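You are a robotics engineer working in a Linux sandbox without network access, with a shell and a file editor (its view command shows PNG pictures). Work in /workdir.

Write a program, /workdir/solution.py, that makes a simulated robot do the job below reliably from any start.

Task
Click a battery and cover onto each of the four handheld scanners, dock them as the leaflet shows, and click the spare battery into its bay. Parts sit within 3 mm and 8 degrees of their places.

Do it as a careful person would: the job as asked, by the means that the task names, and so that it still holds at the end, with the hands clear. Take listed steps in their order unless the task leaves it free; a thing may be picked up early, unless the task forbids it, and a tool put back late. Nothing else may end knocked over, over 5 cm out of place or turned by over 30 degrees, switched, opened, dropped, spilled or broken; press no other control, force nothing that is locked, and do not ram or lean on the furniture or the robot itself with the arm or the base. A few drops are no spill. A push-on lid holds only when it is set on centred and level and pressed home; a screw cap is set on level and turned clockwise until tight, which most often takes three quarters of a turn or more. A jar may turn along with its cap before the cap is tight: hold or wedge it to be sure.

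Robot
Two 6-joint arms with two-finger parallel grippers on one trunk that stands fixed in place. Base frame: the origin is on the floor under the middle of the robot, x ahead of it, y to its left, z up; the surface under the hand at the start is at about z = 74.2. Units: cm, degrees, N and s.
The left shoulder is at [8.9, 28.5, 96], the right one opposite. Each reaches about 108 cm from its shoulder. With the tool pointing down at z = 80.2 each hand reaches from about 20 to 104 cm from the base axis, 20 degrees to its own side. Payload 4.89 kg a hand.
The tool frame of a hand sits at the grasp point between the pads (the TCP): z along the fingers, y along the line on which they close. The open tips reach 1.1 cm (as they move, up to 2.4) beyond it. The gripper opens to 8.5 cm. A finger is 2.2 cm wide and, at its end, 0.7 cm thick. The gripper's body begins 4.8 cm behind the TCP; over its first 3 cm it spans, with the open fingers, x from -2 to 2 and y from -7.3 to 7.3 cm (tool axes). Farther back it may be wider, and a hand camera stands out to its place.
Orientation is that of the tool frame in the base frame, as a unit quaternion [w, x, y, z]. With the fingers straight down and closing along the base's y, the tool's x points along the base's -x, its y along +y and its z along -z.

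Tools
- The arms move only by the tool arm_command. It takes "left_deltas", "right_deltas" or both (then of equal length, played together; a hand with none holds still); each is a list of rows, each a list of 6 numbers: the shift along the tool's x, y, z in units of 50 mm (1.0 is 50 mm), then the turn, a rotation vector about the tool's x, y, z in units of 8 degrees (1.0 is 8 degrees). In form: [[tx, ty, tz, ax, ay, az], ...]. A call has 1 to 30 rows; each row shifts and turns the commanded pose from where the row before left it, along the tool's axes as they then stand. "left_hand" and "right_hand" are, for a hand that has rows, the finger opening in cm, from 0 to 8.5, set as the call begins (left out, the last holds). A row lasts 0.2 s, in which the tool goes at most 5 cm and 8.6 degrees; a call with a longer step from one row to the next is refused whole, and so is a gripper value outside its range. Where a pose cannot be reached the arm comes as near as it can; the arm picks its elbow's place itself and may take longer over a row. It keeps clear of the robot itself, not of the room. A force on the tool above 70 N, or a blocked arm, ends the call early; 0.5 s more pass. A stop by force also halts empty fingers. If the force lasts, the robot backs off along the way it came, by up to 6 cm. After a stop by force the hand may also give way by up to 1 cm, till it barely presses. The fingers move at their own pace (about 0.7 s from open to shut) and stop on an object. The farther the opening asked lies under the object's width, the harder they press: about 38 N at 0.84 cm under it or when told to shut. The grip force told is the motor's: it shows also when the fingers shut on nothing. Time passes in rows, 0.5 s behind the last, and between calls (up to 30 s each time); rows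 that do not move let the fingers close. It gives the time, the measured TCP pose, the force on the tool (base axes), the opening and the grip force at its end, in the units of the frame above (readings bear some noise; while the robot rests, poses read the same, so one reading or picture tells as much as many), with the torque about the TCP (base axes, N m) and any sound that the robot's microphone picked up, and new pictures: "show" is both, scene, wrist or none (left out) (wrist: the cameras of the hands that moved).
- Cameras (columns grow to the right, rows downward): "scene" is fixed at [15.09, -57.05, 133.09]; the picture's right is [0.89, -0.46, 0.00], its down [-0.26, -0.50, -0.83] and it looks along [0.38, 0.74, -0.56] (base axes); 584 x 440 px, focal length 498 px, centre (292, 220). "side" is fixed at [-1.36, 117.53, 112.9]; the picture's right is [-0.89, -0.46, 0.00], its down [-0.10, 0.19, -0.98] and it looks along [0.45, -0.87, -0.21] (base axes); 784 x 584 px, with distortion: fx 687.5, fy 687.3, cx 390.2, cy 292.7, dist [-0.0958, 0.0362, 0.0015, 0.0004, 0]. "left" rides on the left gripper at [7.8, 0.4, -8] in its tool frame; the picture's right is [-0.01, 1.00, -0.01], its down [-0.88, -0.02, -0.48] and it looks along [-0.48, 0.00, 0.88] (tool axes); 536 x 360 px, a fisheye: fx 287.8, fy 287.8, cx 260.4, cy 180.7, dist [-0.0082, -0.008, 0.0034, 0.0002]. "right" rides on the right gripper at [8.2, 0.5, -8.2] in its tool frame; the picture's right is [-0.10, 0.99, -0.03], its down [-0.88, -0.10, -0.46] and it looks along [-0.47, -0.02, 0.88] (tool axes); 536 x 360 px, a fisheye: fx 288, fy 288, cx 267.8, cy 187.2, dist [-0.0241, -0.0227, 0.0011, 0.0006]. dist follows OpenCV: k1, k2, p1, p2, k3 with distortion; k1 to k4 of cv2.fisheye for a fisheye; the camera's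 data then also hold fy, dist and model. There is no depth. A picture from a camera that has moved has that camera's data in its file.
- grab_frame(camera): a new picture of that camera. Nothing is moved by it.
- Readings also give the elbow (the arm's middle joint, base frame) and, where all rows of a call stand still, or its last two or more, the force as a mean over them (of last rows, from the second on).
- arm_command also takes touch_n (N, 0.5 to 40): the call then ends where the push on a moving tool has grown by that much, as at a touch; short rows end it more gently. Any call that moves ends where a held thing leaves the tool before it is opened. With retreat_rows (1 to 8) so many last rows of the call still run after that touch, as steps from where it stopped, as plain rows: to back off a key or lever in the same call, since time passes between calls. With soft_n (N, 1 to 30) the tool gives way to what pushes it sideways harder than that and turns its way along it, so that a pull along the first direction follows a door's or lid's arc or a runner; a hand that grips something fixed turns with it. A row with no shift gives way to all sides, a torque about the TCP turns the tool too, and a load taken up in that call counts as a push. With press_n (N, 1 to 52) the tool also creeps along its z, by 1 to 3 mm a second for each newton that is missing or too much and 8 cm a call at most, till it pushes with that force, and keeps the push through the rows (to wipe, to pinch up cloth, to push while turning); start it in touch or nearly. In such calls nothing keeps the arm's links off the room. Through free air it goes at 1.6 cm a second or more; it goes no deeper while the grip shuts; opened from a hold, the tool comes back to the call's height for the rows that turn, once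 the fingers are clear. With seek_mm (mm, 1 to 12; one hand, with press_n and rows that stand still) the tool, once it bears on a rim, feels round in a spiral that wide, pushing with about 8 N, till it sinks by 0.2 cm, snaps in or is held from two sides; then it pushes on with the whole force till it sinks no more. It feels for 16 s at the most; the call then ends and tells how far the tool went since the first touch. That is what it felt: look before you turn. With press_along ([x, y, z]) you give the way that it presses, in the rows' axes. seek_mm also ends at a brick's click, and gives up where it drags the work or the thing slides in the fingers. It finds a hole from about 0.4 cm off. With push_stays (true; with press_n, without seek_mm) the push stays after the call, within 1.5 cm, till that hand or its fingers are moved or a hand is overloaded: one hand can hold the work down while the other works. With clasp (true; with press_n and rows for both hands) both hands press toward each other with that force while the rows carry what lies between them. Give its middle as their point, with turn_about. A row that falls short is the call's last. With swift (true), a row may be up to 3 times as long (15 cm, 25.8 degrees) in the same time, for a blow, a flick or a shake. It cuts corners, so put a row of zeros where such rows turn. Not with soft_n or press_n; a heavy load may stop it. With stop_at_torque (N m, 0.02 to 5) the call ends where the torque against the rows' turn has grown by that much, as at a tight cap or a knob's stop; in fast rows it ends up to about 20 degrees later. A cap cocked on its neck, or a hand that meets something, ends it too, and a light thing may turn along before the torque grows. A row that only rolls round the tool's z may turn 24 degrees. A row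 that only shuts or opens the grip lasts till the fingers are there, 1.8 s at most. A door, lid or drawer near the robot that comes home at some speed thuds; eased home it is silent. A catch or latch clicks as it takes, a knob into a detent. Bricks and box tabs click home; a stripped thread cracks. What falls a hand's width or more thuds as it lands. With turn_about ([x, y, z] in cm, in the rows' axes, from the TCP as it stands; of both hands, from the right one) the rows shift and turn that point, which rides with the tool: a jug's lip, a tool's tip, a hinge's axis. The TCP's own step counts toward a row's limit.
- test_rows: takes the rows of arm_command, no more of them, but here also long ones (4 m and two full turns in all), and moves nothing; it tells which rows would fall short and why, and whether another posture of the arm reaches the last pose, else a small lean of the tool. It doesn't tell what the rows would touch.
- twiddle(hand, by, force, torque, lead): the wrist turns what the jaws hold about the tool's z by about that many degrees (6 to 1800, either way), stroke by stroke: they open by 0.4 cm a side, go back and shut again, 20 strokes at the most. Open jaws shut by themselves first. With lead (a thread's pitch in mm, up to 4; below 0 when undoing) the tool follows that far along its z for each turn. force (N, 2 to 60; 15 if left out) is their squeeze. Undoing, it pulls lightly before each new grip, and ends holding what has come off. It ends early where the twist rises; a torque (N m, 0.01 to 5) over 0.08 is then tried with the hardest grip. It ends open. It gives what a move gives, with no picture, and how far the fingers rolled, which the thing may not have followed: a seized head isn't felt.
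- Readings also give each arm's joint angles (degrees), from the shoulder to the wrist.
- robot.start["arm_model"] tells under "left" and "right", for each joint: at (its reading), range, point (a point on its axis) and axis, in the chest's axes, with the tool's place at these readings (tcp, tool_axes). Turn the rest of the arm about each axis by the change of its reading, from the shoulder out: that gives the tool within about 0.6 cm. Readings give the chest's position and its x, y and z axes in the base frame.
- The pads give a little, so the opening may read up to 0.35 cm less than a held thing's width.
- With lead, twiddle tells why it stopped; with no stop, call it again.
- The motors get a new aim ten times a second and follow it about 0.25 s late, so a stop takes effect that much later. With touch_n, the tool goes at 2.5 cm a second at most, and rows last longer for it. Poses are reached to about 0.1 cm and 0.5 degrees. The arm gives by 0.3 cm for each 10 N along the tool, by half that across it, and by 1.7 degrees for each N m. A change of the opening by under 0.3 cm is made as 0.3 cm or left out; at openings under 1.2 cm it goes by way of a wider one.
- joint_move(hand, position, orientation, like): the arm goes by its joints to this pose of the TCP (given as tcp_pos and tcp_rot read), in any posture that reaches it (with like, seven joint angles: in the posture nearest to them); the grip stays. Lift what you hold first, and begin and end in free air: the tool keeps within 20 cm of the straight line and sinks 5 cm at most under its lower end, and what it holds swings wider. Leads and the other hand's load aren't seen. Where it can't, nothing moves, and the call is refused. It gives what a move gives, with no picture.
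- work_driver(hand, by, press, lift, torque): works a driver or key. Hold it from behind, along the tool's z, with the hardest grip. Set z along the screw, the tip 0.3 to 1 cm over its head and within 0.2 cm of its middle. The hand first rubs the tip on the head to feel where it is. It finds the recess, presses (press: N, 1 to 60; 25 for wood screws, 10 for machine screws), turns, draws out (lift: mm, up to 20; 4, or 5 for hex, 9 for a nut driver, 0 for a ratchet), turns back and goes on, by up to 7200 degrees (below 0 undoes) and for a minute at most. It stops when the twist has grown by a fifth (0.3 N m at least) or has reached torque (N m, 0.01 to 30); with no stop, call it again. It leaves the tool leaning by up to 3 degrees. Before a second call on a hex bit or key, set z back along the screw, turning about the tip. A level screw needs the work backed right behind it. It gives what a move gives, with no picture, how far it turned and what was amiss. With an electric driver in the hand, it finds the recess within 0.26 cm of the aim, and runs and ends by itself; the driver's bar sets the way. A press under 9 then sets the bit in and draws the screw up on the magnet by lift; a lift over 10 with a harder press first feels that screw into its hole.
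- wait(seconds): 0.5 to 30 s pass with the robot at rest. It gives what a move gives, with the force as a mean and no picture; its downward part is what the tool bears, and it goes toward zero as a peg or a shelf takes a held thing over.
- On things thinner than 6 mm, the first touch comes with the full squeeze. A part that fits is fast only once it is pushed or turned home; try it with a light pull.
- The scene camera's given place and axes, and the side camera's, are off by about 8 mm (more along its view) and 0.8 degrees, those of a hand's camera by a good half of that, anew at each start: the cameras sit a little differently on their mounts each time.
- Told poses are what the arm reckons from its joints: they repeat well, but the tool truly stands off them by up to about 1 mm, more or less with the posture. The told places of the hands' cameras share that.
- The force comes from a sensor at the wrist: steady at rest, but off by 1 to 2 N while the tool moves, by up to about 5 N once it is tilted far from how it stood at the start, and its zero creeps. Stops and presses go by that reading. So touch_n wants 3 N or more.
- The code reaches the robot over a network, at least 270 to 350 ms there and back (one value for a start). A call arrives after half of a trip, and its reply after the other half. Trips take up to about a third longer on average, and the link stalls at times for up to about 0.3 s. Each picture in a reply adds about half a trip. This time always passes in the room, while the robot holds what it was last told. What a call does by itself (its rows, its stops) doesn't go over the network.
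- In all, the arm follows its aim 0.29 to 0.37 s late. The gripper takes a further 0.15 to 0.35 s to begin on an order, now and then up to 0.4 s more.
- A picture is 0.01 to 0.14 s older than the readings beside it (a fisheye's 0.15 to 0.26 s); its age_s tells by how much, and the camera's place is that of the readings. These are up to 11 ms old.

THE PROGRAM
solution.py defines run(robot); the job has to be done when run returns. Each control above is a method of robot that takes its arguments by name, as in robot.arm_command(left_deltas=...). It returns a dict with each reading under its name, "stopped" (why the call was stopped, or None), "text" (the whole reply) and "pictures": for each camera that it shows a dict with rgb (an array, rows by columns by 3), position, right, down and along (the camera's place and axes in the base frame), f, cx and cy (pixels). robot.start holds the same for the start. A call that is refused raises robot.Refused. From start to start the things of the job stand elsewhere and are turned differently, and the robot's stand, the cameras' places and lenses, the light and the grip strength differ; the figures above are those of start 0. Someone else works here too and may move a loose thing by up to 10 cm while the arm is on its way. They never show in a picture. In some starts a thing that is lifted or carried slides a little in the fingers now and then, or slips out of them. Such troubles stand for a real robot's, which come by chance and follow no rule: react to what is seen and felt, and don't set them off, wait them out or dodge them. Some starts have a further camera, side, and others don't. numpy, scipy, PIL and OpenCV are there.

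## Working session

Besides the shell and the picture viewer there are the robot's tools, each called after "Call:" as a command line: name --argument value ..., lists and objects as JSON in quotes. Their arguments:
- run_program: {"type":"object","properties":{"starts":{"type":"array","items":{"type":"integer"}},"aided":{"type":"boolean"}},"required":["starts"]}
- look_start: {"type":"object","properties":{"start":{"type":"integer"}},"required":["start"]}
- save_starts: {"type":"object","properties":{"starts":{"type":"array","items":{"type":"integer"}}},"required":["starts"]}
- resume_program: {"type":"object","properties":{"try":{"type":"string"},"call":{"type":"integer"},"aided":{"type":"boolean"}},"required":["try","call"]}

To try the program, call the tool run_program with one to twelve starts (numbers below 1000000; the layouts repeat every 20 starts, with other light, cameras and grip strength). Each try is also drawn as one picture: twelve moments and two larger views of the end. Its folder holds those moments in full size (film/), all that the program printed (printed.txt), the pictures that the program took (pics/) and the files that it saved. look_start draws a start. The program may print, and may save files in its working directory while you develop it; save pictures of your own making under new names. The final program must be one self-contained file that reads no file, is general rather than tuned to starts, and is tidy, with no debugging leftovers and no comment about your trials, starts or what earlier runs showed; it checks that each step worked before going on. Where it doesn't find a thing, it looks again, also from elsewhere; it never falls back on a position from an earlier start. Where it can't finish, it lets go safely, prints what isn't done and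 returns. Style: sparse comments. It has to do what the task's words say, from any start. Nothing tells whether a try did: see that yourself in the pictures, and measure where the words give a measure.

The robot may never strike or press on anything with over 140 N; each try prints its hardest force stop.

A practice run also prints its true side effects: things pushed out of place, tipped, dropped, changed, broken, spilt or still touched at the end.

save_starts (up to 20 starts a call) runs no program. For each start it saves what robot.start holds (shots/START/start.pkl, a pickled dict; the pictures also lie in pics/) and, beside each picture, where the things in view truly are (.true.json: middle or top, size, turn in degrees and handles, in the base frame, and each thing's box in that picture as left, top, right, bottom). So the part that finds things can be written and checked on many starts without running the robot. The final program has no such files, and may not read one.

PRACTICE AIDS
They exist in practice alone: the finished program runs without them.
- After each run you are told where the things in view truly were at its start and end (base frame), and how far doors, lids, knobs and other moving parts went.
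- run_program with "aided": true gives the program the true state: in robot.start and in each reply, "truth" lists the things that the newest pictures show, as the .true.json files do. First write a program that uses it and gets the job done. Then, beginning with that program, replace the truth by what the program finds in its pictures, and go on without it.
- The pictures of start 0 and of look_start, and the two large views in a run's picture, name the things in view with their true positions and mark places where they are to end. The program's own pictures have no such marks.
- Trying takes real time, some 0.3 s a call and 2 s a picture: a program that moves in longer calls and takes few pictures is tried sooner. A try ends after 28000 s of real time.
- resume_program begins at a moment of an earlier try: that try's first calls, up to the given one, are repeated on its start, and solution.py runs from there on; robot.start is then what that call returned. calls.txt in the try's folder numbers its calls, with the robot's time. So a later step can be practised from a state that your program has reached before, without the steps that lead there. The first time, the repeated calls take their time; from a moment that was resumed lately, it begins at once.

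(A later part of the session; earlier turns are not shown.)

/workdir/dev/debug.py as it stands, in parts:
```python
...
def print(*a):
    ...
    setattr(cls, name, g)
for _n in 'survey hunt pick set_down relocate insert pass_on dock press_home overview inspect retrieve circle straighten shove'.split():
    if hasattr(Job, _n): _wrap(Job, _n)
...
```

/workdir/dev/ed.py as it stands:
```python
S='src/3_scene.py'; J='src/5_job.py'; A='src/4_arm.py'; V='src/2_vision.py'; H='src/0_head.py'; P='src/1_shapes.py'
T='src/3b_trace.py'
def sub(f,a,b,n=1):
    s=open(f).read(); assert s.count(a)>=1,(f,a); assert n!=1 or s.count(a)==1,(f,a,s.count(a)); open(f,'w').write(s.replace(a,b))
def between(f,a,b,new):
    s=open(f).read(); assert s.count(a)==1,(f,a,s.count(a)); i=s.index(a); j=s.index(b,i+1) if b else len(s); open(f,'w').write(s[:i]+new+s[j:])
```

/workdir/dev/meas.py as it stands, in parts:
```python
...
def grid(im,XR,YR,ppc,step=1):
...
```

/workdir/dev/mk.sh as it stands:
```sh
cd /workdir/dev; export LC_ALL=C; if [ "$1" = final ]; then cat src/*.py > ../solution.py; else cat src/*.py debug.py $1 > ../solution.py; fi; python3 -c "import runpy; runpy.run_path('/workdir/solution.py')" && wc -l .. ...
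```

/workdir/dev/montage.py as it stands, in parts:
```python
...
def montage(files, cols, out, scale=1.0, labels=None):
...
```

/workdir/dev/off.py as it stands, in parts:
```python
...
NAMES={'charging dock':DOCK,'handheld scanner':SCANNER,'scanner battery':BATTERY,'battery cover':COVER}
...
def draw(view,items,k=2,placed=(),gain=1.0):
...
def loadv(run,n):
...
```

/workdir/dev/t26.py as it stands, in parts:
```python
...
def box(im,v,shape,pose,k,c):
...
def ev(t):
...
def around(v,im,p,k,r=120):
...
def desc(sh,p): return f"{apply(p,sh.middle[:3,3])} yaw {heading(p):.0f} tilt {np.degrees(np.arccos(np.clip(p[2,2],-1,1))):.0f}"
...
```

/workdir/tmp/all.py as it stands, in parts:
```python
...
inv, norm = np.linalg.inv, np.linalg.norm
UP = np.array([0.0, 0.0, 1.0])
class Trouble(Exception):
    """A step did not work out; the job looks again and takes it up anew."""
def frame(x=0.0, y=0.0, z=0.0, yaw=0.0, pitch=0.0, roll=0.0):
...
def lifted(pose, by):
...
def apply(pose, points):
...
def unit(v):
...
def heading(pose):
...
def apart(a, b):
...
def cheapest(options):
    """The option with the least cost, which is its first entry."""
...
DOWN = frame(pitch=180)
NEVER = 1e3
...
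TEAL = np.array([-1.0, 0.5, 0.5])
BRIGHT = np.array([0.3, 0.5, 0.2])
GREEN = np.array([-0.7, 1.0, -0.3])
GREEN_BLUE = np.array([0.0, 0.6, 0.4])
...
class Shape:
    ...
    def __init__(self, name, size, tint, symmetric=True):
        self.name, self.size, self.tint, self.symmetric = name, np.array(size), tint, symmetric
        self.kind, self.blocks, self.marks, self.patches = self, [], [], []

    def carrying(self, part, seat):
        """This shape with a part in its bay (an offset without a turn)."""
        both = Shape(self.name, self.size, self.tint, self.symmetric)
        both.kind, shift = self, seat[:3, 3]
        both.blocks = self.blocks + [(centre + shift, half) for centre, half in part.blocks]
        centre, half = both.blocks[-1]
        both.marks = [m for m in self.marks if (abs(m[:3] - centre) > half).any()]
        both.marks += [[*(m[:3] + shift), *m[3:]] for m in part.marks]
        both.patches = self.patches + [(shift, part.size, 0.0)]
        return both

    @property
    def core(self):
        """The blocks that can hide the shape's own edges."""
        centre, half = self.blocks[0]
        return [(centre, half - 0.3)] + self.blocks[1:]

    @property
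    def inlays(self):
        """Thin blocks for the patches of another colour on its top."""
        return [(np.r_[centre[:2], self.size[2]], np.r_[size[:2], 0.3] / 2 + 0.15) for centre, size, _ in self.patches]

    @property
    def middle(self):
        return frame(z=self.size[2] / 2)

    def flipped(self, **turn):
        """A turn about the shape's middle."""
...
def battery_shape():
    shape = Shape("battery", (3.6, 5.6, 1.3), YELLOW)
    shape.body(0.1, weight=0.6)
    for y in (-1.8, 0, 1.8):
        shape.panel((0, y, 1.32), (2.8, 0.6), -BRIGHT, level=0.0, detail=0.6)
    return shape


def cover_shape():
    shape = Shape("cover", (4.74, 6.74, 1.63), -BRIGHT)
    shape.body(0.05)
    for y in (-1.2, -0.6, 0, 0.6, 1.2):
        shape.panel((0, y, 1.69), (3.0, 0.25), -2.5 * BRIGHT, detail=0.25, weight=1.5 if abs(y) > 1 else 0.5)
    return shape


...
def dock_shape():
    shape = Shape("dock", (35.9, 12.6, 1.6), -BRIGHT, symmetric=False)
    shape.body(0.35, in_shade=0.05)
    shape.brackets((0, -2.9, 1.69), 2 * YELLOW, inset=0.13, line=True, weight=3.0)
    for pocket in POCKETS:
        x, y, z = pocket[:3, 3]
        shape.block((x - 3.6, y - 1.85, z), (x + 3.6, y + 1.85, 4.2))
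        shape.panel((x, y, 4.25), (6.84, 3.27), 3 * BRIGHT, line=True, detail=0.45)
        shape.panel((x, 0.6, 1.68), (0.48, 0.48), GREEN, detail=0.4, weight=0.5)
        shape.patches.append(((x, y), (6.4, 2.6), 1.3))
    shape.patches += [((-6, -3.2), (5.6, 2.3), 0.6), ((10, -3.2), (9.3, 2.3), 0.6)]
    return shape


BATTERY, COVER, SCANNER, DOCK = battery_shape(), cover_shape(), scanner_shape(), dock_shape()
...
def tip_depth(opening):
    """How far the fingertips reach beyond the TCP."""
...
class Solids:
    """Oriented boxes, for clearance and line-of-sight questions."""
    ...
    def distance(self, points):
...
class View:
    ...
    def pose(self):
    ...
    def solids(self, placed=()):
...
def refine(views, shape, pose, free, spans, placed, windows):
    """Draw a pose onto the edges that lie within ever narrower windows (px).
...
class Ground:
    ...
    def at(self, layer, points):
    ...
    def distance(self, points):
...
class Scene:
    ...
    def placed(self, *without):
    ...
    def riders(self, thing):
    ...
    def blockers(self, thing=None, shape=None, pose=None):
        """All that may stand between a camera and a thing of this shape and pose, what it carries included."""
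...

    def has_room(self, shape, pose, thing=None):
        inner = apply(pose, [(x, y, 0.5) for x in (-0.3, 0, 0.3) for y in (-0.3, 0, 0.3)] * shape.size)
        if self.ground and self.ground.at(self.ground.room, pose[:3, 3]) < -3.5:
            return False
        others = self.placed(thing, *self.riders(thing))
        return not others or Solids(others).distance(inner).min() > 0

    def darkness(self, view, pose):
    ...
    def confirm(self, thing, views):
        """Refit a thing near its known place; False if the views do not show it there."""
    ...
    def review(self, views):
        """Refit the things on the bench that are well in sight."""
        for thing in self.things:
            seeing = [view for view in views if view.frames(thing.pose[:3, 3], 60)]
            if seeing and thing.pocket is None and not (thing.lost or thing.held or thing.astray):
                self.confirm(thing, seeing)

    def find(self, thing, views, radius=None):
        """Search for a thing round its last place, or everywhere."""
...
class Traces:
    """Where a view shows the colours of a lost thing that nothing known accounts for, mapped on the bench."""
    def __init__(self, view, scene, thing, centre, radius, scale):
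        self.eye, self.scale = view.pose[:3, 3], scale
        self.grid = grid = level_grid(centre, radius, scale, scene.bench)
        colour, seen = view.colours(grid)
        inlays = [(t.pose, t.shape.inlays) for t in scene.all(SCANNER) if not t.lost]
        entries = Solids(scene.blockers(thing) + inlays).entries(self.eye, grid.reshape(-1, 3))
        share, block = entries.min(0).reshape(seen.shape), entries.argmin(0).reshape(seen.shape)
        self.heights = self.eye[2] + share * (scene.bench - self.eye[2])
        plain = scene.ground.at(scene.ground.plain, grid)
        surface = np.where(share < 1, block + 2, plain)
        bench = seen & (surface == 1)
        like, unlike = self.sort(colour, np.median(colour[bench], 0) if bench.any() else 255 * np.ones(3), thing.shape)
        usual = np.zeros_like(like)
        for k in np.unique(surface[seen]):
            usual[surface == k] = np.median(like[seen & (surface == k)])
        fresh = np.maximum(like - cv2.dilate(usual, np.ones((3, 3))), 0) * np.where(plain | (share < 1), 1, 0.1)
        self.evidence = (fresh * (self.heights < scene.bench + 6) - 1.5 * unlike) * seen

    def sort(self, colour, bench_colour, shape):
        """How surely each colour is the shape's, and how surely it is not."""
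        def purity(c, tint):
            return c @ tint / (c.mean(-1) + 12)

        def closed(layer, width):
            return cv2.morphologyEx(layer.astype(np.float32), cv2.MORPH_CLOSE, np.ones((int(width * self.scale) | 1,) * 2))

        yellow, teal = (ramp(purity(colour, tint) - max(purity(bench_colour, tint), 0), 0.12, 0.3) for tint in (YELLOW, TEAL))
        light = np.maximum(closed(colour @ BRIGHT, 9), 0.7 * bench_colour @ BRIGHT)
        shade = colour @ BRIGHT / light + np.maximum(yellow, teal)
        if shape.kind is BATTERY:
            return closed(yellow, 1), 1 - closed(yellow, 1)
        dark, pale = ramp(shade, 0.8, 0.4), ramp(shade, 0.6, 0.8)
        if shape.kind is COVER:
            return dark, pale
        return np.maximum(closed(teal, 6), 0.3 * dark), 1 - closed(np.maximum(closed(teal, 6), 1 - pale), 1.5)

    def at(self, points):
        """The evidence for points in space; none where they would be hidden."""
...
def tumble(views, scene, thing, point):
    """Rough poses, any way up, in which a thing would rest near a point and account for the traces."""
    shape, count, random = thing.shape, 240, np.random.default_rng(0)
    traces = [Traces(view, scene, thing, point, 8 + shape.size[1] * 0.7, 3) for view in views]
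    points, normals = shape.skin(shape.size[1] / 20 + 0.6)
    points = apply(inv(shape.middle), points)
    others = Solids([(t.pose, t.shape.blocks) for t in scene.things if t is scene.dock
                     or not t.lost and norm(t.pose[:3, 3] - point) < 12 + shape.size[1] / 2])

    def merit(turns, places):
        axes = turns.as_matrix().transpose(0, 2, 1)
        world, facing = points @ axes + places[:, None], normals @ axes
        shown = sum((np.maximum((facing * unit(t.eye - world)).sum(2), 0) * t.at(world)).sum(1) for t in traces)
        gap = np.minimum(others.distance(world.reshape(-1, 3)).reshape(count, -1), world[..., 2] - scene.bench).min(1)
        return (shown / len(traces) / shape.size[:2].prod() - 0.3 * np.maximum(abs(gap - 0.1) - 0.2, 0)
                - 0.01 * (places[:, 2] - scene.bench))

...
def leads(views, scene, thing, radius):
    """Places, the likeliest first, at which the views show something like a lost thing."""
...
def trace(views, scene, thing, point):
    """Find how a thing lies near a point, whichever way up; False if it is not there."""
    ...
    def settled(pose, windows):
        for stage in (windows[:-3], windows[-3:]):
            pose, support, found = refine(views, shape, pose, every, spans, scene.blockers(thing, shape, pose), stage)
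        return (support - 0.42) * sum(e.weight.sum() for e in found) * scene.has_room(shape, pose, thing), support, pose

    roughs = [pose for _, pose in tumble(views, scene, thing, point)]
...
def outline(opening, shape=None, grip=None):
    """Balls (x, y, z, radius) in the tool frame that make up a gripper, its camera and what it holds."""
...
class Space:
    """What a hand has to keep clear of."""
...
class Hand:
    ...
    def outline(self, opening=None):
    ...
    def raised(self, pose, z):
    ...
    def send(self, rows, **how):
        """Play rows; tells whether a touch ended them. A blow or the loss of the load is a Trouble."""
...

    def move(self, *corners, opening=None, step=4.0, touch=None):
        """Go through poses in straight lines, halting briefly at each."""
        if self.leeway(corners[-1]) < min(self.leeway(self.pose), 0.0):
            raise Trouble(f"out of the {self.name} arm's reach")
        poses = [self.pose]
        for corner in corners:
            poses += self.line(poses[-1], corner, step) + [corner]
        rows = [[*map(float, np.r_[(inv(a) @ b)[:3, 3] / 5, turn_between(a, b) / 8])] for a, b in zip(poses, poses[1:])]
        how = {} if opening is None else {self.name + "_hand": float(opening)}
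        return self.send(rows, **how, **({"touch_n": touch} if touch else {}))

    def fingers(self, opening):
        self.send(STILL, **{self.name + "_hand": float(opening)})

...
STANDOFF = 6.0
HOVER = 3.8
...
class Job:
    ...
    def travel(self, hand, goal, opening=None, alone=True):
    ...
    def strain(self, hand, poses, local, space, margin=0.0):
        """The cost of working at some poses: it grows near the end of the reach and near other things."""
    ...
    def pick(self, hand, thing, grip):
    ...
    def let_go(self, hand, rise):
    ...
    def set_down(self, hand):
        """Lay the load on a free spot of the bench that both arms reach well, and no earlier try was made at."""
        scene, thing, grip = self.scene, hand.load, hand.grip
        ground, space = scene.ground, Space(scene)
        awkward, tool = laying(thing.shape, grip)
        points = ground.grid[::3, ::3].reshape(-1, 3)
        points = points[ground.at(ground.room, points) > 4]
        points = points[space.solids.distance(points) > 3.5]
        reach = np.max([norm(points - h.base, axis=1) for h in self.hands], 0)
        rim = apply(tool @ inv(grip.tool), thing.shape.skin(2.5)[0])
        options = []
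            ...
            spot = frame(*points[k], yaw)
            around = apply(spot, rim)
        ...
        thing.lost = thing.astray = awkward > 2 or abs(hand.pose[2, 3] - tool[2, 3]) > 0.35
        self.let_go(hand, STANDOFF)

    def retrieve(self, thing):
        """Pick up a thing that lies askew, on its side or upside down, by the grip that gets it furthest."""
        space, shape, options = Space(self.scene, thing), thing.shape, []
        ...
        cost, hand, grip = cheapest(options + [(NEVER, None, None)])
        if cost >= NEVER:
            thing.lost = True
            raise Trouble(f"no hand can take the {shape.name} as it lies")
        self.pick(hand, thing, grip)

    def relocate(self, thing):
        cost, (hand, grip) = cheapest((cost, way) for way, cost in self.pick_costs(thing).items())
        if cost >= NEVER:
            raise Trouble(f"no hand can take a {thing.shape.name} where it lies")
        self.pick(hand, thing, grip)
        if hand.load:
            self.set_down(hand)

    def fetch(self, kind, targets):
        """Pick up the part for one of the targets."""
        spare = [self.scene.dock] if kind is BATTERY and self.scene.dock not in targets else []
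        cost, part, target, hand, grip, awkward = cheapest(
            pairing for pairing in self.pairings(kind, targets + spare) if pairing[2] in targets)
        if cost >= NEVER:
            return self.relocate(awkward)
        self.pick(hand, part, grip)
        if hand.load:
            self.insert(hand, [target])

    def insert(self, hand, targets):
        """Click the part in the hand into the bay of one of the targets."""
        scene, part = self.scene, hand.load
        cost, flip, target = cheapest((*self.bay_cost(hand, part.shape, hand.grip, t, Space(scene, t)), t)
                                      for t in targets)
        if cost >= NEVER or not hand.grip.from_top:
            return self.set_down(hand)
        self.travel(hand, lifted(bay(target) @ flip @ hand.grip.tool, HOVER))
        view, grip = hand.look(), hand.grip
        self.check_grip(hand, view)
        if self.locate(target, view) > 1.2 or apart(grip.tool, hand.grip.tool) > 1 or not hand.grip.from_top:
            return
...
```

```bash
cd /workdir/dev && python3 - <<'E'
from ed import *
sub(P,"        self.kind, self.blocks, self.marks, self.patches = self, [], [], []\n","        self.kind, self.part, self.blocks, self.marks, self.patches = self, None, [], [], []\n")
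sub(P,"        both.kind, shift = self, seat[:3, 3]\n","        both.kind, both.part, shift = self, part, seat[:3, 3]\n")
sub(P,'''    @property
    def inlays(self):
        """Thin blocks for the patches of another colour on its top."""
        return [(np.r_[centre[:2], self.size[2]], np.r_[size[:2], 0.3] / 2 + 0.15) for centre, size, _ in self.patches]
''','''    @property
    def coloured(self):
        """Its blocks with their tints, and thin ones for the dark patches on a scanner."""
        tints = [self.tint] * (len(self.blocks) - 1) + [(self.part or self).tint]
        inlays = [((np.r_[centre[:2], self.size[2]], np.r_[size[:2], 0.3] / 2 + 0.15), DARK)
                  for centre, size, _ in self.patches if self.tint is TEAL]
        return [*zip(self.blocks, tints), *inlays]
''')
sub(P,"GREEN = np","DARK = -BRIGHT\nGREEN = np")
sub(P,'1.63), -BRIGHT)','1.63), DARK)')
sub(P,'1.6), -BRIGHT, sym','1.6), DARK, sym')
sub(P,'(2.8, 0.6), -BRIGHT,','(2.8, 0.6), DARK,')
sub(P,'-2.5 * BRIGHT','2.5 * DARK')
between(T,"        inlays = [(t.pose","        share, block","""        known = [(t.pose, [block], tint) for t in scene.things if not t.lost for block, tint in t.shape.coloured]
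        entries = Solids([entry[:2] for entry in known] + scene.ground.fixtures[:2]).entries(self.eye, grid.reshape(-1, 3))
""")
between(T,"        for k in np.unique(surface[seen]):","        fresh =","""        for k in np.unique(surface[seen]):
            tint = known[k - 2][2] if 0 <= k - 2 < len(known) else DARK
            if tint is DARK or tint is thing.shape.tint:
                usual[surface == k] = np.median(like[seen & (surface == k)])
""")
sub(T,"            return dark, pale\n","            return 1 - closed(1 - dark, 1), pale\n")
sub(S,'''        others = self.placed(thing, *self.riders(thing))
        return not others or Solids(others).distance(inner).min() > 0
''','''        others = [(place, [(centre, half)]) for place, blocks in self.placed(thing, *self.riders(thing))
                  for centre, half in blocks if shape is not COVER or (half != BATTERY.size / 2).any()]
        return not others or Solids(others).distance(inner).min() > 0
''')
sub(S,'''    def has_room(self, shape, pose, thing=None):
''','''    def has_room(self, shape, pose, thing=None):
        """Whether a shape fits among the known things; a cover is hollow, and may lie over a battery."""
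''')
sub(S,"                self.confirm(thing, seeing)\n","                if not self.confirm(thing, seeing) and thing is not self.dock:\n                    self.find(thing, seeing[:1], 6)\n")
sub(T,"""        gap = np.minimum(others.distance(world.reshape(-1, 3)).reshape(count, -1), world[..., 2] - scene.bench).min(1)
""","""        gap = np.minimum(others.distance(world.reshape(-1, 3)).reshape(count, -1), world[..., 2] - scene.bench)[:, solid].min(1)
""")
sub(T,"    points = apply(inv(shape.middle), points)\n","    points, solid = apply(inv(shape.middle), points), (normals[:, 2] >= 0) | (shape is not COVER)\n")
E
cat > t31.py <<'E'
from t26 import *
# run:first:close1,close2..  -> leads from first; review; trace
ims=[]
for a in sys.argv[1:]:
    r,f,ns=a.split(':'); v0,sc=loadv(r,int(f)); V=[loadv(r,int(n))[0] for n in ns.split(',')]; th=next(t for t in sc.things if t.lost)
    for t,s in zip(sc.things,v0.d.get('astray',[])): t.astray=s
    sc.review([v0]); L=leads([v0],sc,th,22); print(a,'drop',th.pose[:2,3],'leads',[l[:2].round(1).tolist() for l in L[:4]])
    sc.review(V); pt=L[0]
    ims.append(ev(Traces(v0,sc,th,th.pose[:3,3],22,2))); ims.append(ev(Traces(V[0],sc,th,pt,8+th.shape.size[1]*.7,3)))
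    C=tumble(V,sc,th,pt)
    for m,p in C[:3]: print('    ',round(m,2),desc(th.shape,p))
    u=min((u for u in V[0].truth if NAMES.get(u['name']) is th.shape.kind),key=lambda u:norm(u['centre'][:2]-pt[:2]))
    t0=time.time(); ok=trace(V,sc,th,pt); print('  ',ok,desc(th.shape,th.pose),'truth',u['centre'],u['yaw'],u['tilt'],f'{time.time()-t0:.1f}s')
    for v in (V*3)[:4]:
        k=2.2 if th.shape.kind is not SCANNER else 1.3; im=draw(v,[],k,gain=1.5); box(im,v,th.shape,C[0][1],k,(0,0,255))
        if ok: box(im,v,th.shape,th.pose,k,(0,255,0))
        ims.append(around(v,im,C[0][1][:3,3],k))
montage(ims,6,'../tmp/m1.png',1,['']*len(ims))
E
OMP_NUM_THREADS=1 python3 t31.py 025_start244:32:33,34,35,36 025_start242:65:66,67,68,69 025_start246:57:89,90,91,92 025_start242:52:58,59,60,61
```

```text
025_start244:32:33,34,35,36 drop [58.37 14.74] leads [[58.7, 18.6]]
     0.58 [58.   18.93 76.45] yaw 141 tilt 90
     0.38 [58.82 18.29 76.54] yaw 68 tilt 87
     0.37 [58.07 18.87 76.61] yaw 19 tilt 108
   True [58.1  18.77 76.37] yaw 62 tilt 90 truth [56.6, 23.2, 75.3] -179.0 0 2.8s
025_start242:65:66,67,68,69 drop [66.41 16.54] leads [[67.6, 16.1], [64.8, 24.7], [56.2, 26.6], [71.5, 5.1]]
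     0.44 [66.4  16.34 76.25] yaw -174 tilt 24
     0.38 [66.31 16.4  76.25] yaw 2 tilt 40
     0.38 [66.34 16.45 76.74] yaw -172 tilt 4
   False [66.57 16.39 85.24] yaw 35 tilt 16 truth [87.5, 24.3, 75.3] 166.0 0 3.6s
025_start246:57:89,90,91,92 drop [51.11 -6.94] leads [[48.6, -14.6], [57.6, -0.8], [50.0, 1.6], [32.7, -10.2]]
     0.57 [ 49.94 -13.28  77.14] yaw -97 tilt 177
     0.51 [ 49.97 -13.18  76.9 ] yaw 81 tilt 23
     0.45 [ 50.43 -13.54  77.36] yaw -103 tilt 23
   True [ 50.13 -13.33  77.12] yaw -100 tilt 179 truth [50.0, -13.3, 77.1] -100.0 180 4.4s
025_start242:52:58,59,60,61 drop [77.38 22.58] leads [[98.4, 21.6], [98.4, 29.3], [73.9, 20.2], [61.9, 19.7]]
     0.11 [97.23 21.94 78.21] yaw 92 tilt 86
     0.11 [99.43 13.05 78.35] yaw -88 tilt 81
     0.1 [97.29 22.75 77.89] yaw 43 tilt 79
   False [77.55 23.17 83.53] yaw -151 tilt 49 truth [87.5, 24.3, 75.3] 166.0 0 2.2s
```

View /workdir/tmp/m1.png

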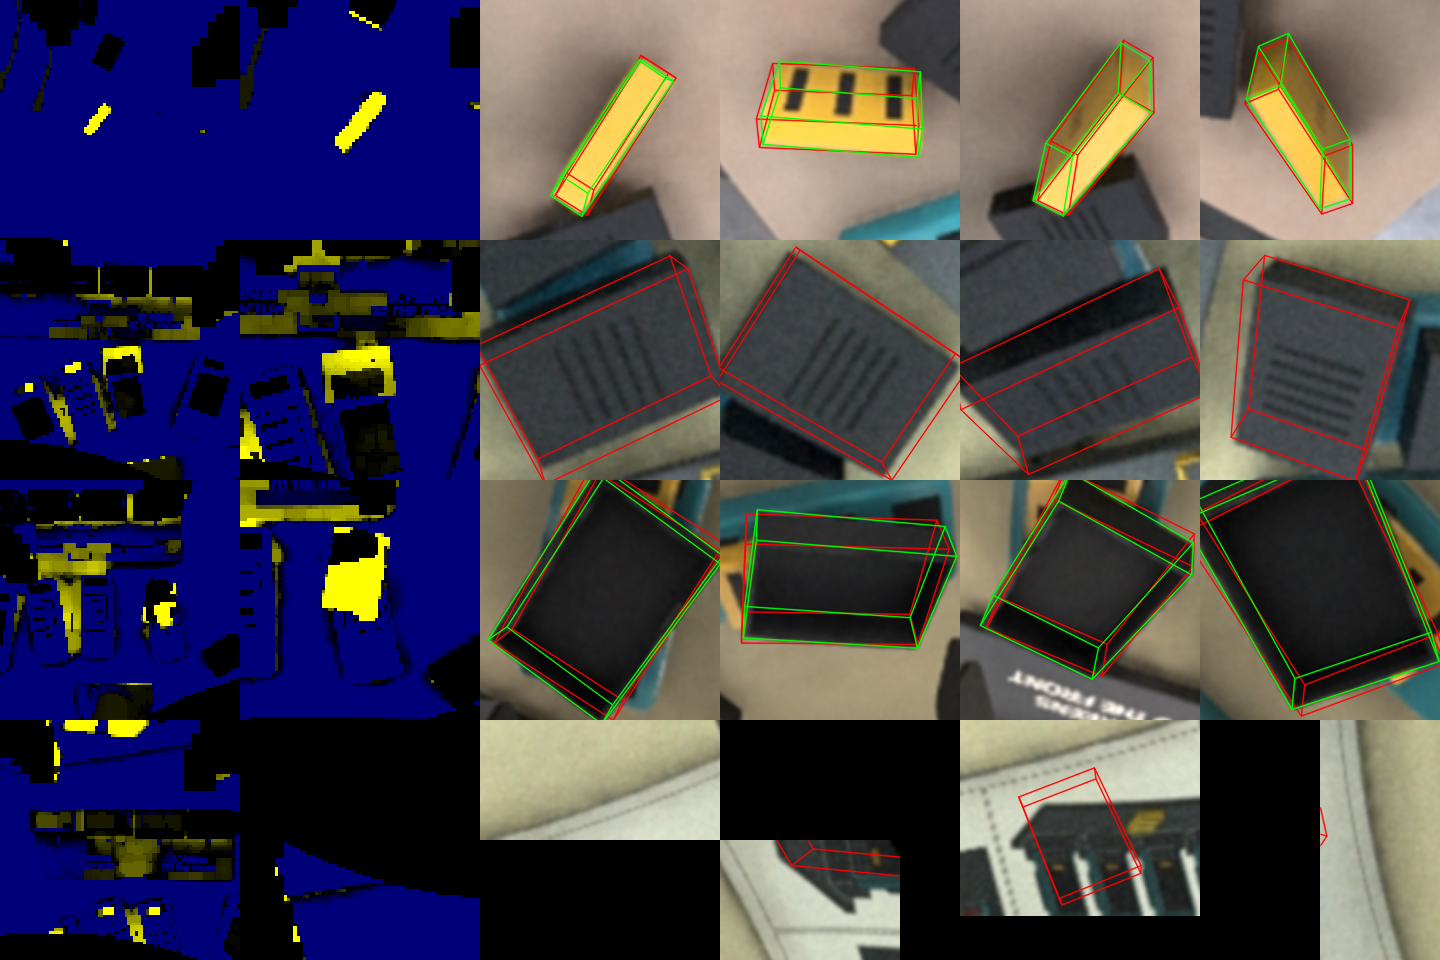

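```bash
cd /workdir/dev && python3 - <<'E'
from ed import *
between(T,"        plain = scene.ground.at","        bench = seen","""        plain = scene.ground.at(scene.ground.plain, grid)
        surface = np.where(share < 1, (block + 2) * (block < len(known)), plain)
""")
between(T,"            tint = known[k - 2]","                usual[surface","""            if k < 2 or known[k - 2][2] is DARK or known[k - 2][2] is thing.shape.tint:
""")
sub(T,"np.where(plain | (share < 1), 1, 0.1)","np.where(surface, 1, 0.1)")
E
cat > t32.py <<'E'
from t26 import *
r,f,ns=sys.argv[1].split(':'); v0,sc=loadv(r,int(f)); V=[loadv(r,int(n))[0] for n in ns.split(',')]; th=next(t for t in sc.things if t.lost); sh=th.shape
sc.review([v0]); pt=leads([v0],sc,th,22)[0]; sc.review(V)
spans=np.array([1,1,1,.3,.3,.3]); ims=[]
for m,p in tumble(V,sc,th,pt)[:3]:
  for fl in (0,180):
    q=p@sh.flipped(pitch=fl)
    for st in ((14,11,8,6),(4,3,2)):
        q,s,F=refine(V,sh,q,list(range(6)),spans,sc.blockers(th,sh,q),st)
    print(round(m,2),fl,desc(sh,q),round(s,2),round(sum(e.weight.sum() for e in F)),sc.has_room(sh,q,th))
    if not ims:
        for v in V: ims.append(around(v,draw(v,[(sh,q)],3,sc.blockers(th,sh,q),1.5),q[:3,3],3,200))
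montage(ims,4,'../tmp/m1.png',1,['']*len(ims))
E
OMP_NUM_THREADS=1 python3 t32.py 025_start242:65:66,67,68,69
```

```text
0.44 0 [66.12 16.42 76.2 ] yaw -174 tilt 23 0.94 388 False
0.44 180 [66.12 16.42 76.19] yaw 6 tilt 157 0.86 154 False
0.38 0 [66.12 16.42 76.2 ] yaw 6 tilt 23 0.94 388 False
0.38 180 [66.12 16.42 76.19] yaw -174 tilt 157 0.86 154 False
0.38 0 [66.12 16.42 76.2 ] yaw -174 tilt 23 0.94 388 False
0.38 180 [66.12 16.42 76.19] yaw 6 tilt 157 0.86 154 False
```

```bash
cd /workdir/dev && python3 - <<'E'
from ed import *
sub(S,"    def has_room(self, shape, pose, thing=None):","    def has_room(self, shape, pose, thing=None, overlap=0.0):")
sub(S,"Solids(others).distance(inner).min() > 0","np.mean(Solids(others).distance(inner) <= 0) <= overlap")
sub(T,"        return (support - 0.42) * sum(e.weight.sum() for e in found) * scene.has_room(shape, pose, thing), support, pose\n",
"        weight = sum(e.weight.sum() for e in found) * scene.has_room(shape, pose, thing, overlap=0.5)\n        return (support - 0.42) * weight, support, pose\n")
sub(A,'''    def move(self, *corners, opening=None, step=4.0, touch=None):
''','''    def move(self, *corners, opening=None, step=4.0, touch=None, press=None):
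''')
between(A,"        how = {} if opening is None","    def fingers","""        how = {self.name + "_hand": opening, "touch_n": touch, "press_n": press}
        return self.send(rows, **{key: float(value) for key, value in how.items() if value is not None})

""")
sub(J,'''        if cost >= NEVER:
            thing.lost = True
            raise Trouble(f"no hand can take the {shape.name} as it lies")
        self.pick(hand, thing, grip)
''','''        if cost >= NEVER:
            return self.drag(thing)
        self.pick(hand, thing, grip)

    def drag(self, thing):
        """With a fingertip on its top, draw a thing that no hand can grip toward open bench, or tip it flat."""
        scene, shape, space = self.scene, thing.shape, Space(self.scene, thing)
        skin, middle = apply(thing.pose, shape.skin(1.2)[0]), apply(thing.pose, shape.middle[:3, 3])
        top = middle + 10 * UP * (1 - Solids([(thing.pose, shape.blocks)]).entries(middle + 10 * UP, middle[None]).min())
        on_edge, contact = abs(thing.pose[2, 2]) < 0.3, min(space.solids.distance(skin).min(), 0) - 0.2
        options = []
        for yaw, length in itertools.product(range(0, 360, 20), (3, 5, 8)):
            shift = apply(frame(yaw=yaw), (length, 0, 0))
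            footprint = (skin + shift) * (1, 1, 0) + (scene.bench + 0.8) * UP
            room = np.minimum(space.solids.distance(footprint), scene.ground.at(scene.ground.room, footprint))
            rub = contact - min(space.solids.distance(skin + t * shift).min() for t in np.linspace(0, 1, 9))
            cost = (10 * np.mean(np.maximum(3 - room, 0) ** 2) + 30 * max(rub, 0) + 0.2 * abs(length - 5)
                    + 4 * on_edge * unit(shift) @ thing.pose[:3, 2])
            for hand, turn in itertools.product(self.hands, range(0, 360, 90)):
                tool = frame(*top, yaw + turn) @ DOWN @ frame(z=-tip_depth(0))
                end = frame(*shift) @ tool
                again = sum(apart(end, other) < 2 for other in thing.tried)
                effort = self.strain(hand, [lifted(tool, HOVER), tool, end], outline(0), space)
                options.append((cost + effort + 5 * again + 0.02 * apart(tool, hand.park), hand, tool, shift))
        cost, hand, tool, shift = cheapest(options)
        if cost < NEVER / 2:
            self.travel(hand, lifted(tool, HOVER), 0.0)
        thing.lost = thing.astray = True
        thing.tried.append(frame(*shift) @ tool)
        if cost >= NEVER / 2:
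            raise Trouble(f"no hand gets at the {shape.name} as it lies")
        if hand.move(lifted(tool, -0.8), step=0.4, touch=4):
            hand.move(frame(*shift) @ hand.pose, step=0.5, press=6)
        hand.move(hand.raised(hand.pose, tool[2, 3] + HOVER), step=2.0)
''')
sub(J,'''            raise Trouble(f"no hand can take a {thing.shape.name} where it lies")
''','''            return self.drag(thing)
''')
sub(J,'''        self.let_go(hand, STANDOFF)

    def retrieve''','''        self.let_go(hand, STANDOFF)
        thing.pose = frame(*thing.pose[:2, 3], scene.bench, heading(thing.pose))

    def retrieve''')
sub('debug.py','straighten shove','straighten drag')
sub('sm.py',"'shove'","'drag'")
E
OMP_NUM_THREADS=1 python3 t31.py 025_start242:65:66,67,68,69 025_start242:52:58,59,60,61 | grep -v '^     '; bash mk.sh inject.py
```

```text
025_start242:65:66,67,68,69 drop [66.41 16.54] leads [[67.6, 16.1], [64.8, 24.7], [56.2, 26.6], [71.5, 5.1]]
   True [66.12 16.42 76.2 ] yaw -174 tilt 23 truth [87.5, 24.3, 75.3] 166.0 0 4.2s
025_start242:52:58,59,60,61 drop [77.38 22.58] leads [[73.9, 20.2], [61.9, 19.7], [64.8, 24.5]]
   True [75.06 20.06 78.23] yaw 76 tilt 24 truth [87.5, 24.3, 75.3] 166.0 0 3.2s
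1912 ../solution.py
```

Call:
run_program --starts '[240,242,243,244,245,246,247,250]' --aided true

```text
start 240: the program ran to its end; ended at 1172 s after 447 calls; force stops 0; side effects: none; picture: runs/026_start240/film.png
truly, at the start (base frame, cm): charging dock middle [65.8, 8.7, 76.3], turned -88.0 degrees; handheld scanner middle [38.2, 33.9, 75.3], turned -3.0 degrees; handheld scanner middle [43.9, 12.9, 75.3], turned -58.0 degrees; handheld scanner middle [45.5, 1.6, 75.3], turned -84.0 degrees; handheld scanner middle [48.2, -11.1, 75.3], turned -79.0 degrees; scanner battery middle [67.8, 39.5, 74.8], turned 29.0 degrees; scanner battery middle [47.3, 38.6, 74.8], turned -11.0 degrees; scanner battery middle [55.3, -22.2, 74.8], turned 20.0 degrees; scanner battery middle [77.1, 3.8, 74.8], turned -161.0 degrees; scanner battery middle [45.3, 29.4, 74.8], turned 83.0 degrees; battery cover middle [46.1, -22.3, 75.0], turned -4.0 degrees; battery cover middle [58.3, 32.5, 75.0], turned 158.0 degrees; battery cover middle [64.5, -18.2, 75.0], turned 28.0 degrees; battery cover middle [58.7, 44.7, 75.0], turned 63.0 degrees; orange plug middle [63.9, 50.6, 74.8], turned -108.0 degrees; orange lead middle [50.0, 52.1, 74.5]
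truly, at the end (base frame, cm): charging dock middle [65.8, 8.7, 76.3], turned -88.0 degrees; handheld scanner middle [69.2, 13.2, 83.0], turned 92.0 degrees; handheld scanner middle [69.5, 4.4, 83.0], turned 92.0 degrees; handheld scanner middle [68.9, 22.0, 83.0], turned 92.0 degrees; handheld scanner middle [69.8, -4.3, 83.0], turned 92.0 degrees; scanner battery middle [62.9, 8.6, 76.2], turned -88.0 degrees; scanner battery middle [70.9, 4.5, 83.6], turned -88.0 degrees; scanner battery middle [71.2, -4.2, 83.6], turned -88.0 degrees; scanner battery middle [70.5, 13.3, 83.6], turned -88.0 degrees; scanner battery middle [70.2, 22.0, 83.6], turned 92.0 degrees; battery cover middle [71.4, -4.2, 83.6], turned -88.0 degrees; battery cover middle [71.1, 4.5, 83.6], turned 92.0 degrees; battery cover middle [70.4, 22.0, 83.6], turned -88.0 degrees; battery cover middle [70.7, 13.3, 83.6], turned -88.0 degrees; orange lead middle [47.2, 54.5, 74.5]; small parcel middle [55.6, -43.3, 78.7], turned -73.0 degrees
done
cpu 90 calls 447 pics 99 clock 1171.8

start 242: the program ran to its end; ended at 1056 s after 409 calls; force stops 0; side effects: none; picture: runs/026_start242/film.png
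truly, at the start (base frame, cm): charging dock middle [76.5, 20.3, 76.6], turned -91.0 degrees; handheld scanner middle [55.7, 31.0, 75.6], turned -66.0 degrees; handheld scanner middle [59.0, 23.2, 75.6], turned -73.0 degrees; handheld scanner middle [59.1, 15.3, 75.6], turned -78.0 degrees; handheld scanner middle [59.9, 2.1, 75.6], turned -108.0 degrees; scanner battery middle [61.3, 50.5, 75.2], turned 138.0 degrees; scanner battery middle [50.3, 50.3, 75.2], turned 25.0 degrees; scanner battery middle [79.8, -1.9, 75.2], turned -103.0 degrees; scanner battery middle [55.2, 41.6, 75.2], turned -80.0 degrees; scanner battery middle [66.4, -7.7, 75.2], turned -15.0 degrees; battery cover middle [58.6, -8.4, 75.3], turned 148.0 degrees; battery cover middle [80.7, 44.1, 75.3], turned -100.0 degrees; battery cover middle [87.5, 24.3, 75.3], turned 166.0 degrees; battery cover middle [92.0, -5.4, 75.3], turned 163.0 degrees; small parcel middle [65.1, -24.6, 78.5], turned -70.0 degrees; orange plug middle [48.5, 58.0, 75.1], turned -69.0 degrees
truly, at the end (base frame, cm): charging dock middle [76.5, 20.3, 76.6], turned -91.0 degrees; handheld scanner middle [79.8, 7.1, 83.3], turned 89.0 degrees; handheld scanner middle [79.9, 15.9, 83.3], turned 89.0 degrees; handheld scanner middle [80.2, 33.5, 83.3], turned 89.0 degrees; handheld scanner middle [80.1, 24.7, 83.3], turned 89.0 degrees; scanner battery middle [81.3, 15.9, 83.9], turned 89.0 degrees; scanner battery middle [81.2, 7.0, 83.9], turned 89.0 degrees; scanner battery middle [81.4, 24.7, 83.9], turned -91.0 degrees; scanner battery middle [81.6, 33.5, 83.9], turned -91.0 degrees; scanner battery middle [73.6, 20.4, 76.6], turned 89.0 degrees; battery cover middle [81.6, 24.7, 83.9], turned 89.0 degrees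; battery cover middle [81.8, 33.5, 83.9], turned -91.0 degrees; battery cover middle [81.4, 7.0, 83.9], turned 89.0 degrees; battery cover middle [81.5, 15.9, 83.9], turned 89.0 degrees; orange plug middle [48.5, 58.0, 75.1], turned -69.0 degrees; orange plug middle [50.0, 62.9, 75.1], turned -75.0 degrees
done
cpu 81 calls 409 pics 91 clock 1055.5

start 243: the program ran to its end; ended at 2114 s after 761 calls; force stops 0; side effects: none; picture: runs/026_start243/film.png
truly, at the start (base frame, cm): charging dock middle [75.6, 14.0, 75.6], turned -78.0 degrees; handheld scanner middle [52.4, 27.7, 74.6], turned -86.0 degrees; handheld scanner middle [57.9, 15.1, 74.6], turned -80.0 degrees; handheld scanner middle [57.1, 5.7, 74.6], turned -76.0 degrees; handheld scanner middle [62.5, -2.8, 74.6], turned -76.0 degrees; scanner battery middle [58.2, 41.3, 74.2], turned 26.0 degrees; scanner battery middle [68.9, 40.5, 74.2], turned 77.0 degrees; scanner battery middle [56.3, -13.1, 74.2], turned -170.0 degrees; scanner battery middle [45.9, 40.6, 74.2], turned -173.0 degrees; scanner battery middle [84.8, 26.7, 74.2], turned -168.0 degrees; battery cover middle [71.0, -10.5, 74.3], turned -43.0 degrees; battery cover middle [68.9, 49.0, 74.3], turned -132.0 degrees; battery cover middle [95.8, -16.5, 74.3], turned -161.0 degrees; battery cover middle [88.5, -7.8, 74.3], turned 3.0 degrees; small parcel middle [68.1, -31.7, 77.5], turned -79.0 degrees; orange plug middle [48.8, 51.9, 74.1], turned -40.0 degrees
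truly, at the end (base frame, cm): charging dock middle [75.6, 14.0, 75.6], turned -78.0 degrees; handheld scanner middle [81.8, 1.9, 82.3], turned 102.0 degrees; handheld scanner middle [76.2, 27.7, 82.3], turned 102.0 degrees; handheld scanner middle [78.1, 19.0, 82.3], turned 102.0 degrees; handheld scanner middle [79.9, 10.5, 82.3], turned 102.0 degrees; scanner battery middle [79.5, 19.3, 82.9], turned -78.0 degrees; scanner battery middle [72.7, 13.4, 75.6], turned 102.0 degrees; scanner battery middle [81.3, 10.7, 82.9], turned 102.0 degrees; scanner battery middle [83.2, 2.2, 82.9], turned -78.0 degrees; scanner battery middle [77.6, 28.0, 82.9], turned -78.0 degrees; battery cover middle [79.6, 19.3, 82.9], turned 102.0 degrees; battery cover middle [81.4, 10.8, 82.9], turned -78.0 degrees; battery cover middle [83.3, 2.2, 82.9], turned -78.0 degrees; battery cover middle [77.8, 28.0, 82.9], turned -78.0 degrees; orange plug middle [45.1, 57.7, 74.1], turned -107.0 degrees; orange plug middle [48.8, 51.9, 74.1], turned -40.0 degrees
done
cpu 184 calls 761 pics 188 clock 2114.3

start 244: the program ran to its end; ended at 2812 s after 918 calls; force stops 0; side effects: hs cover1 on the floor; ps crate was pushed out of place; picture: runs/026_start244/film.png
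truly, at the start (base frame, cm): charging dock middle [72.4, -7.9, 76.7], turned -100.0 degrees; handheld scanner middle [59.2, 8.3, 75.7], turned -99.0 degrees; handheld scanner middle [55.7, 0.5, 75.7], turned -103.0 degrees; handheld scanner middle [54.1, -10.0, 75.7], turned -97.0 degrees; handheld scanner middle [53.6, -19.5, 75.7], turned -106.0 degrees; scanner battery middle [56.6, 23.2, 75.3], turned -179.0 degrees; scanner battery middle [55.4, -29.8, 75.3], turned 100.0 degrees; scanner battery middle [89.9, 19.8, 75.3], turned 107.0 degrees; scanner battery middle [86.1, -3.4, 75.3], turned 143.0 degrees; scanner battery middle [78.4, 22.0, 75.3], turned 166.0 degrees; battery cover middle [47.1, -25.4, 75.5], turned -100.0 degrees; battery cover middle [61.9, 18.2, 75.5], turned 163.0 degrees; battery cover middle [64.1, -37.5, 75.5], turned -31.0 degrees; battery cover middle [74.2, -38.3, 75.5], turned -152.0 degrees; small parcel middle [53.6, -49.5, 78.6], turned -103.0 degrees; small parcel middle [52.0, -57.4, 79.2], turned -102.0 degrees
truly, at the end (base frame, cm): 
not done: 1 covers to fit, 4 scanners to dock, 4 scanners to check in the dock, 1 spare battery to stow
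cpu 367 calls 918 pics 337 clock 2812.2

start 245: the program ran to its end; ended at 1108 s after 396 calls; force stops 0; side effects: none; picture: runs/026_start245/film.png
truly, at the start (base frame, cm): charging dock middle [73.7, -24.8, 75.7], turned -102.0 degrees; handheld scanner middle [60.0, -7.9, 74.7], turned 64.0 degrees; handheld scanner middle [56.9, -17.2, 74.7], turned -108.0 degrees; handheld scanner middle [55.5, -25.8, 74.7], turned -113.0 degrees; handheld scanner middle [53.2, -36.0, 74.7], turned -94.0 degrees; scanner battery middle [85.4, -28.0, 74.2], turned -30.0 degrees; scanner battery middle [58.6, 2.3, 74.2], turned -113.0 degrees; scanner battery middle [69.9, 9.3, 74.2], turned 40.0 degrees; scanner battery middle [65.9, -51.3, 74.2], turned -164.0 degrees; scanner battery middle [91.9, -6.6, 74.2], turned 163.0 degrees; battery cover middle [74.5, -0.8, 74.4], turned 4.0 degrees; battery cover middle [57.8, -47.5, 74.4], turned 17.0 degrees; battery cover middle [81.6, -44.8, 74.4], turned -179.0 degrees; battery cover middle [45.8, -51.4, 74.4], turned -128.0 degrees; small parcel middle [51.0, -65.6, 77.6], turned -99.0 degrees; orange plug middle [63.7, 16.6, 74.2], turned -98.0 degrees
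truly, at the end (base frame, cm): charging dock middle [73.7, -24.8, 75.7], turned -102.0 degrees; handheld scanner middle [60.0, -7.6, 74.7], turned 66.0 degrees; handheld scanner middle [56.2, -16.5, 74.7], turned -110.0 degrees; handheld scanner middle [51.6, -27.1, 74.7], turned -128.0 degrees; handheld scanner middle [62.6, -27.8, 75.6], turned 158.0 degrees; scanner battery middle [52.0, -27.4, 76.1], turned 52.0 degrees; scanner battery middle [56.8, -16.7, 76.1], turned 70.0 degrees; scanner battery middle [59.5, -7.3, 76.1], turned -114.0 degrees; scanner battery middle [62.8, -28.6, 76.9], turned -21.0 degrees; scanner battery middle [91.9, -6.6, 74.2], turned 163.0 degrees; battery cover middle [56.8, -16.7, 76.3], turned 70.0 degrees; battery cover middle [52.0, -27.4, 76.3], turned -129.0 degrees; battery cover middle [59.5, -7.3, 76.3], turned -114.0 degrees; battery cover middle [62.9, -28.6, 77.1], turned 158.0 degrees; small parcel middle [51.0, -65.6, 77.6], turned -99.0 degrees; small parcel middle [50.0, -73.6, 78.2], turned -98.0 degrees
not done: 4 scanners to dock, 4 scanners to check in the dock, 1 spare battery to stow
cpu 147 calls 396 pics 112 clock 1107.4

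start 246: the program ran to its end; ended at 2819 s after 943 calls; force stops 0; side effects: none; picture: runs/026_start246/film.png
truly, at the start (base frame, cm): charging dock middle [63.6, 0.1, 75.2], turned -89.0 degrees; handheld scanner middle [45.6, 15.5, 74.2], turned -98.0 degrees; handheld scanner middle [46.8, 6.1, 74.2], turned -80.0 degrees; handheld scanner middle [47.9, -2.7, 74.2], turned -89.0 degrees; handheld scanner middle [47.4, -14.4, 74.2], turned -79.0 degrees; scanner battery middle [44.1, 23.5, 73.7], turned -1.0 degrees; scanner battery middle [78.0, -26.6, 73.7], turned 96.0 degrees; scanner battery middle [44.2, 31.2, 73.7], turned 119.0 degrees; scanner battery middle [75.0, 16.5, 73.7], turned -107.0 degrees; scanner battery middle [54.4, -21.8, 73.7], turned -164.0 degrees; battery cover middle [41.0, -25.9, 73.9], turned -149.0 degrees; battery cover middle [64.3, -28.6, 73.9], turned -49.0 degrees; battery cover middle [56.4, 29.5, 73.9], turned -136.0 degrees; battery cover middle [68.9, 29.9, 73.9], turned -119.0 degrees; small parcel middle [59.9, -43.4, 76.5], turned -89.0 degrees; small parcel middle [45.7, -41.7, 77.1], turned -90.0 degrees
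truly, at the end (base frame, cm): charging dock middle [63.7, 0.1, 75.2], turned -90.0 degrees; handheld scanner middle [67.1, 13.2, 81.9], turned 90.0 degrees; handheld scanner middle [67.8, -4.3, 81.9], turned 90.0 degrees; handheld scanner middle [60.3, 40.6, 75.9], turned 50.0 degrees; handheld scanner middle [47.4, -14.3, 74.2], turned -79.0 degrees; scanner battery middle [48.0, -14.2, 75.6], turned 101.0 degrees; scanner battery middle [78.0, -26.6, 73.7], turned 96.0 degrees; scanner battery middle [68.4, 13.2, 82.5], turned -90.0 degrees; scanner battery middle [69.2, -4.3, 82.4], turned -90.0 degrees; scanner battery middle [59.9, 39.1, 75.9], turned -39.0 degrees; battery cover middle [59.7, 39.0, 75.9], turned -40.0 degrees; battery cover middle [68.6, 13.2, 82.5], turned -90.0 degrees; battery cover middle [48.0, -14.2, 75.8], turned -79.0 degrees; battery cover middle [69.4, -4.3, 82.4], turned 90.0 degrees; small parcel middle [45.9, -49.8, 77.7], turned -89.0 degrees; small parcel middle [46.1, -57.8, 76.4], turned -89.0 degrees
not done: 2 scanners to dock, 4 scanners to check in the dock, 1 spare battery to stow
cpu 293 calls 943 pics 290 clock 2818.6

start 247: the program ran to its end; ended at 2829 s after 878 calls; force stops 0; side effects: hs unit2 on the floor; hs cell1 on the floor; hs cover4 on the floor; picture: runs/026_start247/film.png
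truly, at the start (base frame, cm): charging dock middle [79.2, 0.1, 76.1], turned -84.0 degrees; handheld scanner middle [60.1, 17.5, 75.1], turned -100.0 degrees; handheld scanner middle [60.8, 5.7, 75.1], turned -72.0 degrees; handheld scanner middle [62.1, -6.0, 75.1], turned -80.0 degrees; handheld scanner middle [62.7, -15.9, 75.1], turned -73.0 degrees; scanner battery middle [64.8, 34.9, 74.6], turned -140.0 degrees; scanner battery middle [54.9, 32.3, 74.6], turned -37.0 degrees; scanner battery middle [59.9, -25.0, 74.6], turned -167.0 degrees; scanner battery middle [73.8, 33.6, 74.6], turned 167.0 degrees; scanner battery middle [88.4, 30.8, 74.6], turned -152.0 degrees; battery cover middle [80.0, 24.5, 74.8], turned 128.0 degrees; battery cover middle [67.8, -25.0, 74.8], turned 12.0 degrees; battery cover middle [82.1, -25.1, 74.8], turned 11.0 degrees; battery cover middle [94.2, -22.0, 74.8], turned -16.0 degrees; orange plug middle [56.2, 40.6, 74.6], turned -89.0 degrees; orange plug middle [55.8, 44.5, 74.6], turned -57.0 degrees
truly, at the end (base frame, cm): charging dock middle [79.2, 0.1, 76.1], turned -84.0 degrees; handheld scanner middle [83.2, -3.9, 82.8], turned 96.0 degrees; handheld scanner middle [28.0, -15.6, 2.8], turned -50.0 degrees; handheld scanner middle [81.3, 13.5, 82.8], turned 96.0 degrees; handheld scanner middle [82.3, 4.9, 82.8], turned 96.0 degrees; scanner battery middle [26.6, -14.9, 2.8], turned -141.0 degrees; scanner battery middle [84.6, -3.8, 83.4], turned -84.0 degrees; scanner battery middle [83.6, 5.0, 83.4], turned -84.0 degrees; scanner battery middle [82.7, 13.7, 83.4], turned 96.0 degrees; scanner battery middle [88.4, 30.8, 74.6], turned -152.0 degrees; battery cover middle [84.7, -3.8, 83.4], turned -84.0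 degrees; battery cover middle [83.8, 5.0, 83.4], turned 96.0 degrees; battery cover middle [82.9, 13.7, 83.4], turned -84.0 degrees; battery cover middle [26.5, -14.7, 2.8], turned 40.0 degrees; orange plug middle [49.7, 53.4, 74.6], turned 6.0 degrees; orange plug middle [53.3, 53.8, 74.6], turned 6.0 degrees
not done: 1 scanners to dock, 4 scanners to check in the dock, 1 spare battery to stow
cpu 290 calls 878 pics 268 clock 2828.8

start 250: the program ran to its end; ended at 1263 s after 483 calls; force stops 0; side effects: none; picture: runs/026_start250/film.png
truly, at the start (base frame, cm): charging dock middle [78.3, -7.2, 76.5], turned -92.0 degrees; handheld scanner middle [59.5, 14.9, 75.5], turned -90.0 degrees; handheld scanner middle [60.3, 3.9, 75.5], turned -98.0 degrees; handheld scanner middle [60.4, -8.2, 75.5], turned -72.0 degrees; handheld scanner middle [61.2, -16.8, 75.5], turned -80.0 degrees; scanner battery middle [55.2, 25.7, 75.0], turned -140.0 degrees; scanner battery middle [89.9, -0.2, 75.0], turned -126.0 degrees; scanner battery middle [83.4, -31.2, 75.0], turned -144.0 degrees; scanner battery middle [69.0, -36.0, 75.0], turned 3.0 degrees; scanner battery middle [89.6, 24.5, 75.0], turned -149.0 degrees; battery cover middle [64.5, 25.3, 75.2], turned 151.0 degrees; battery cover middle [56.0, -36.6, 75.2], turned -7.0 degrees; battery cover middle [92.2, -30.2, 75.2], turned 87.0 degrees; battery cover middle [76.4, 18.5, 75.2], turned 167.0 degrees; orange plug middle [58.6, 32.5, 75.0], turned -87.0 degrees; orange lead middle [72.7, 31.5, 74.8]
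truly, at the end (base frame, cm): charging dock middle [78.7, -7.2, 76.5], turned -93.0 degrees; handheld scanner middle [81.6, -20.5, 83.2], turned 87.0 degrees; handheld scanner middle [82.0, -11.8, 83.2], turned 87.0 degrees; handheld scanner middle [82.9, 5.8, 83.2], turned 87.0 degrees; handheld scanner middle [82.4, -3.0, 83.2], turned 87.0 degrees; scanner battery middle [84.2, 5.7, 83.8], turned 87.0 degrees; scanner battery middle [83.8, -3.1, 83.8], turned -93.0 degrees; scanner battery middle [75.8, -7.1, 76.4], turned -93.0 degrees; scanner battery middle [83.0, -20.6, 83.8], turned 87.0 degrees; scanner battery middle [83.4, -11.9, 83.8], turned -93.0 degrees; battery cover middle [83.1, -20.6, 83.8], turned -93.0 degrees; battery cover middle [84.0, -3.1, 83.8], turned -93.0 degrees; battery cover middle [84.4, 5.7, 83.8], turned 87.0 degrees; battery cover middle [83.5, -11.9, 83.8], turned 87.0 degrees; orange plug middle [53.8, 47.2, 75.0], turned 1.0 degrees; small parcel middle [64.4, -58.6, 78.9], turned -89.0 degrees
done
cpu 104 calls 483 pics 118 clock 1262.8
```

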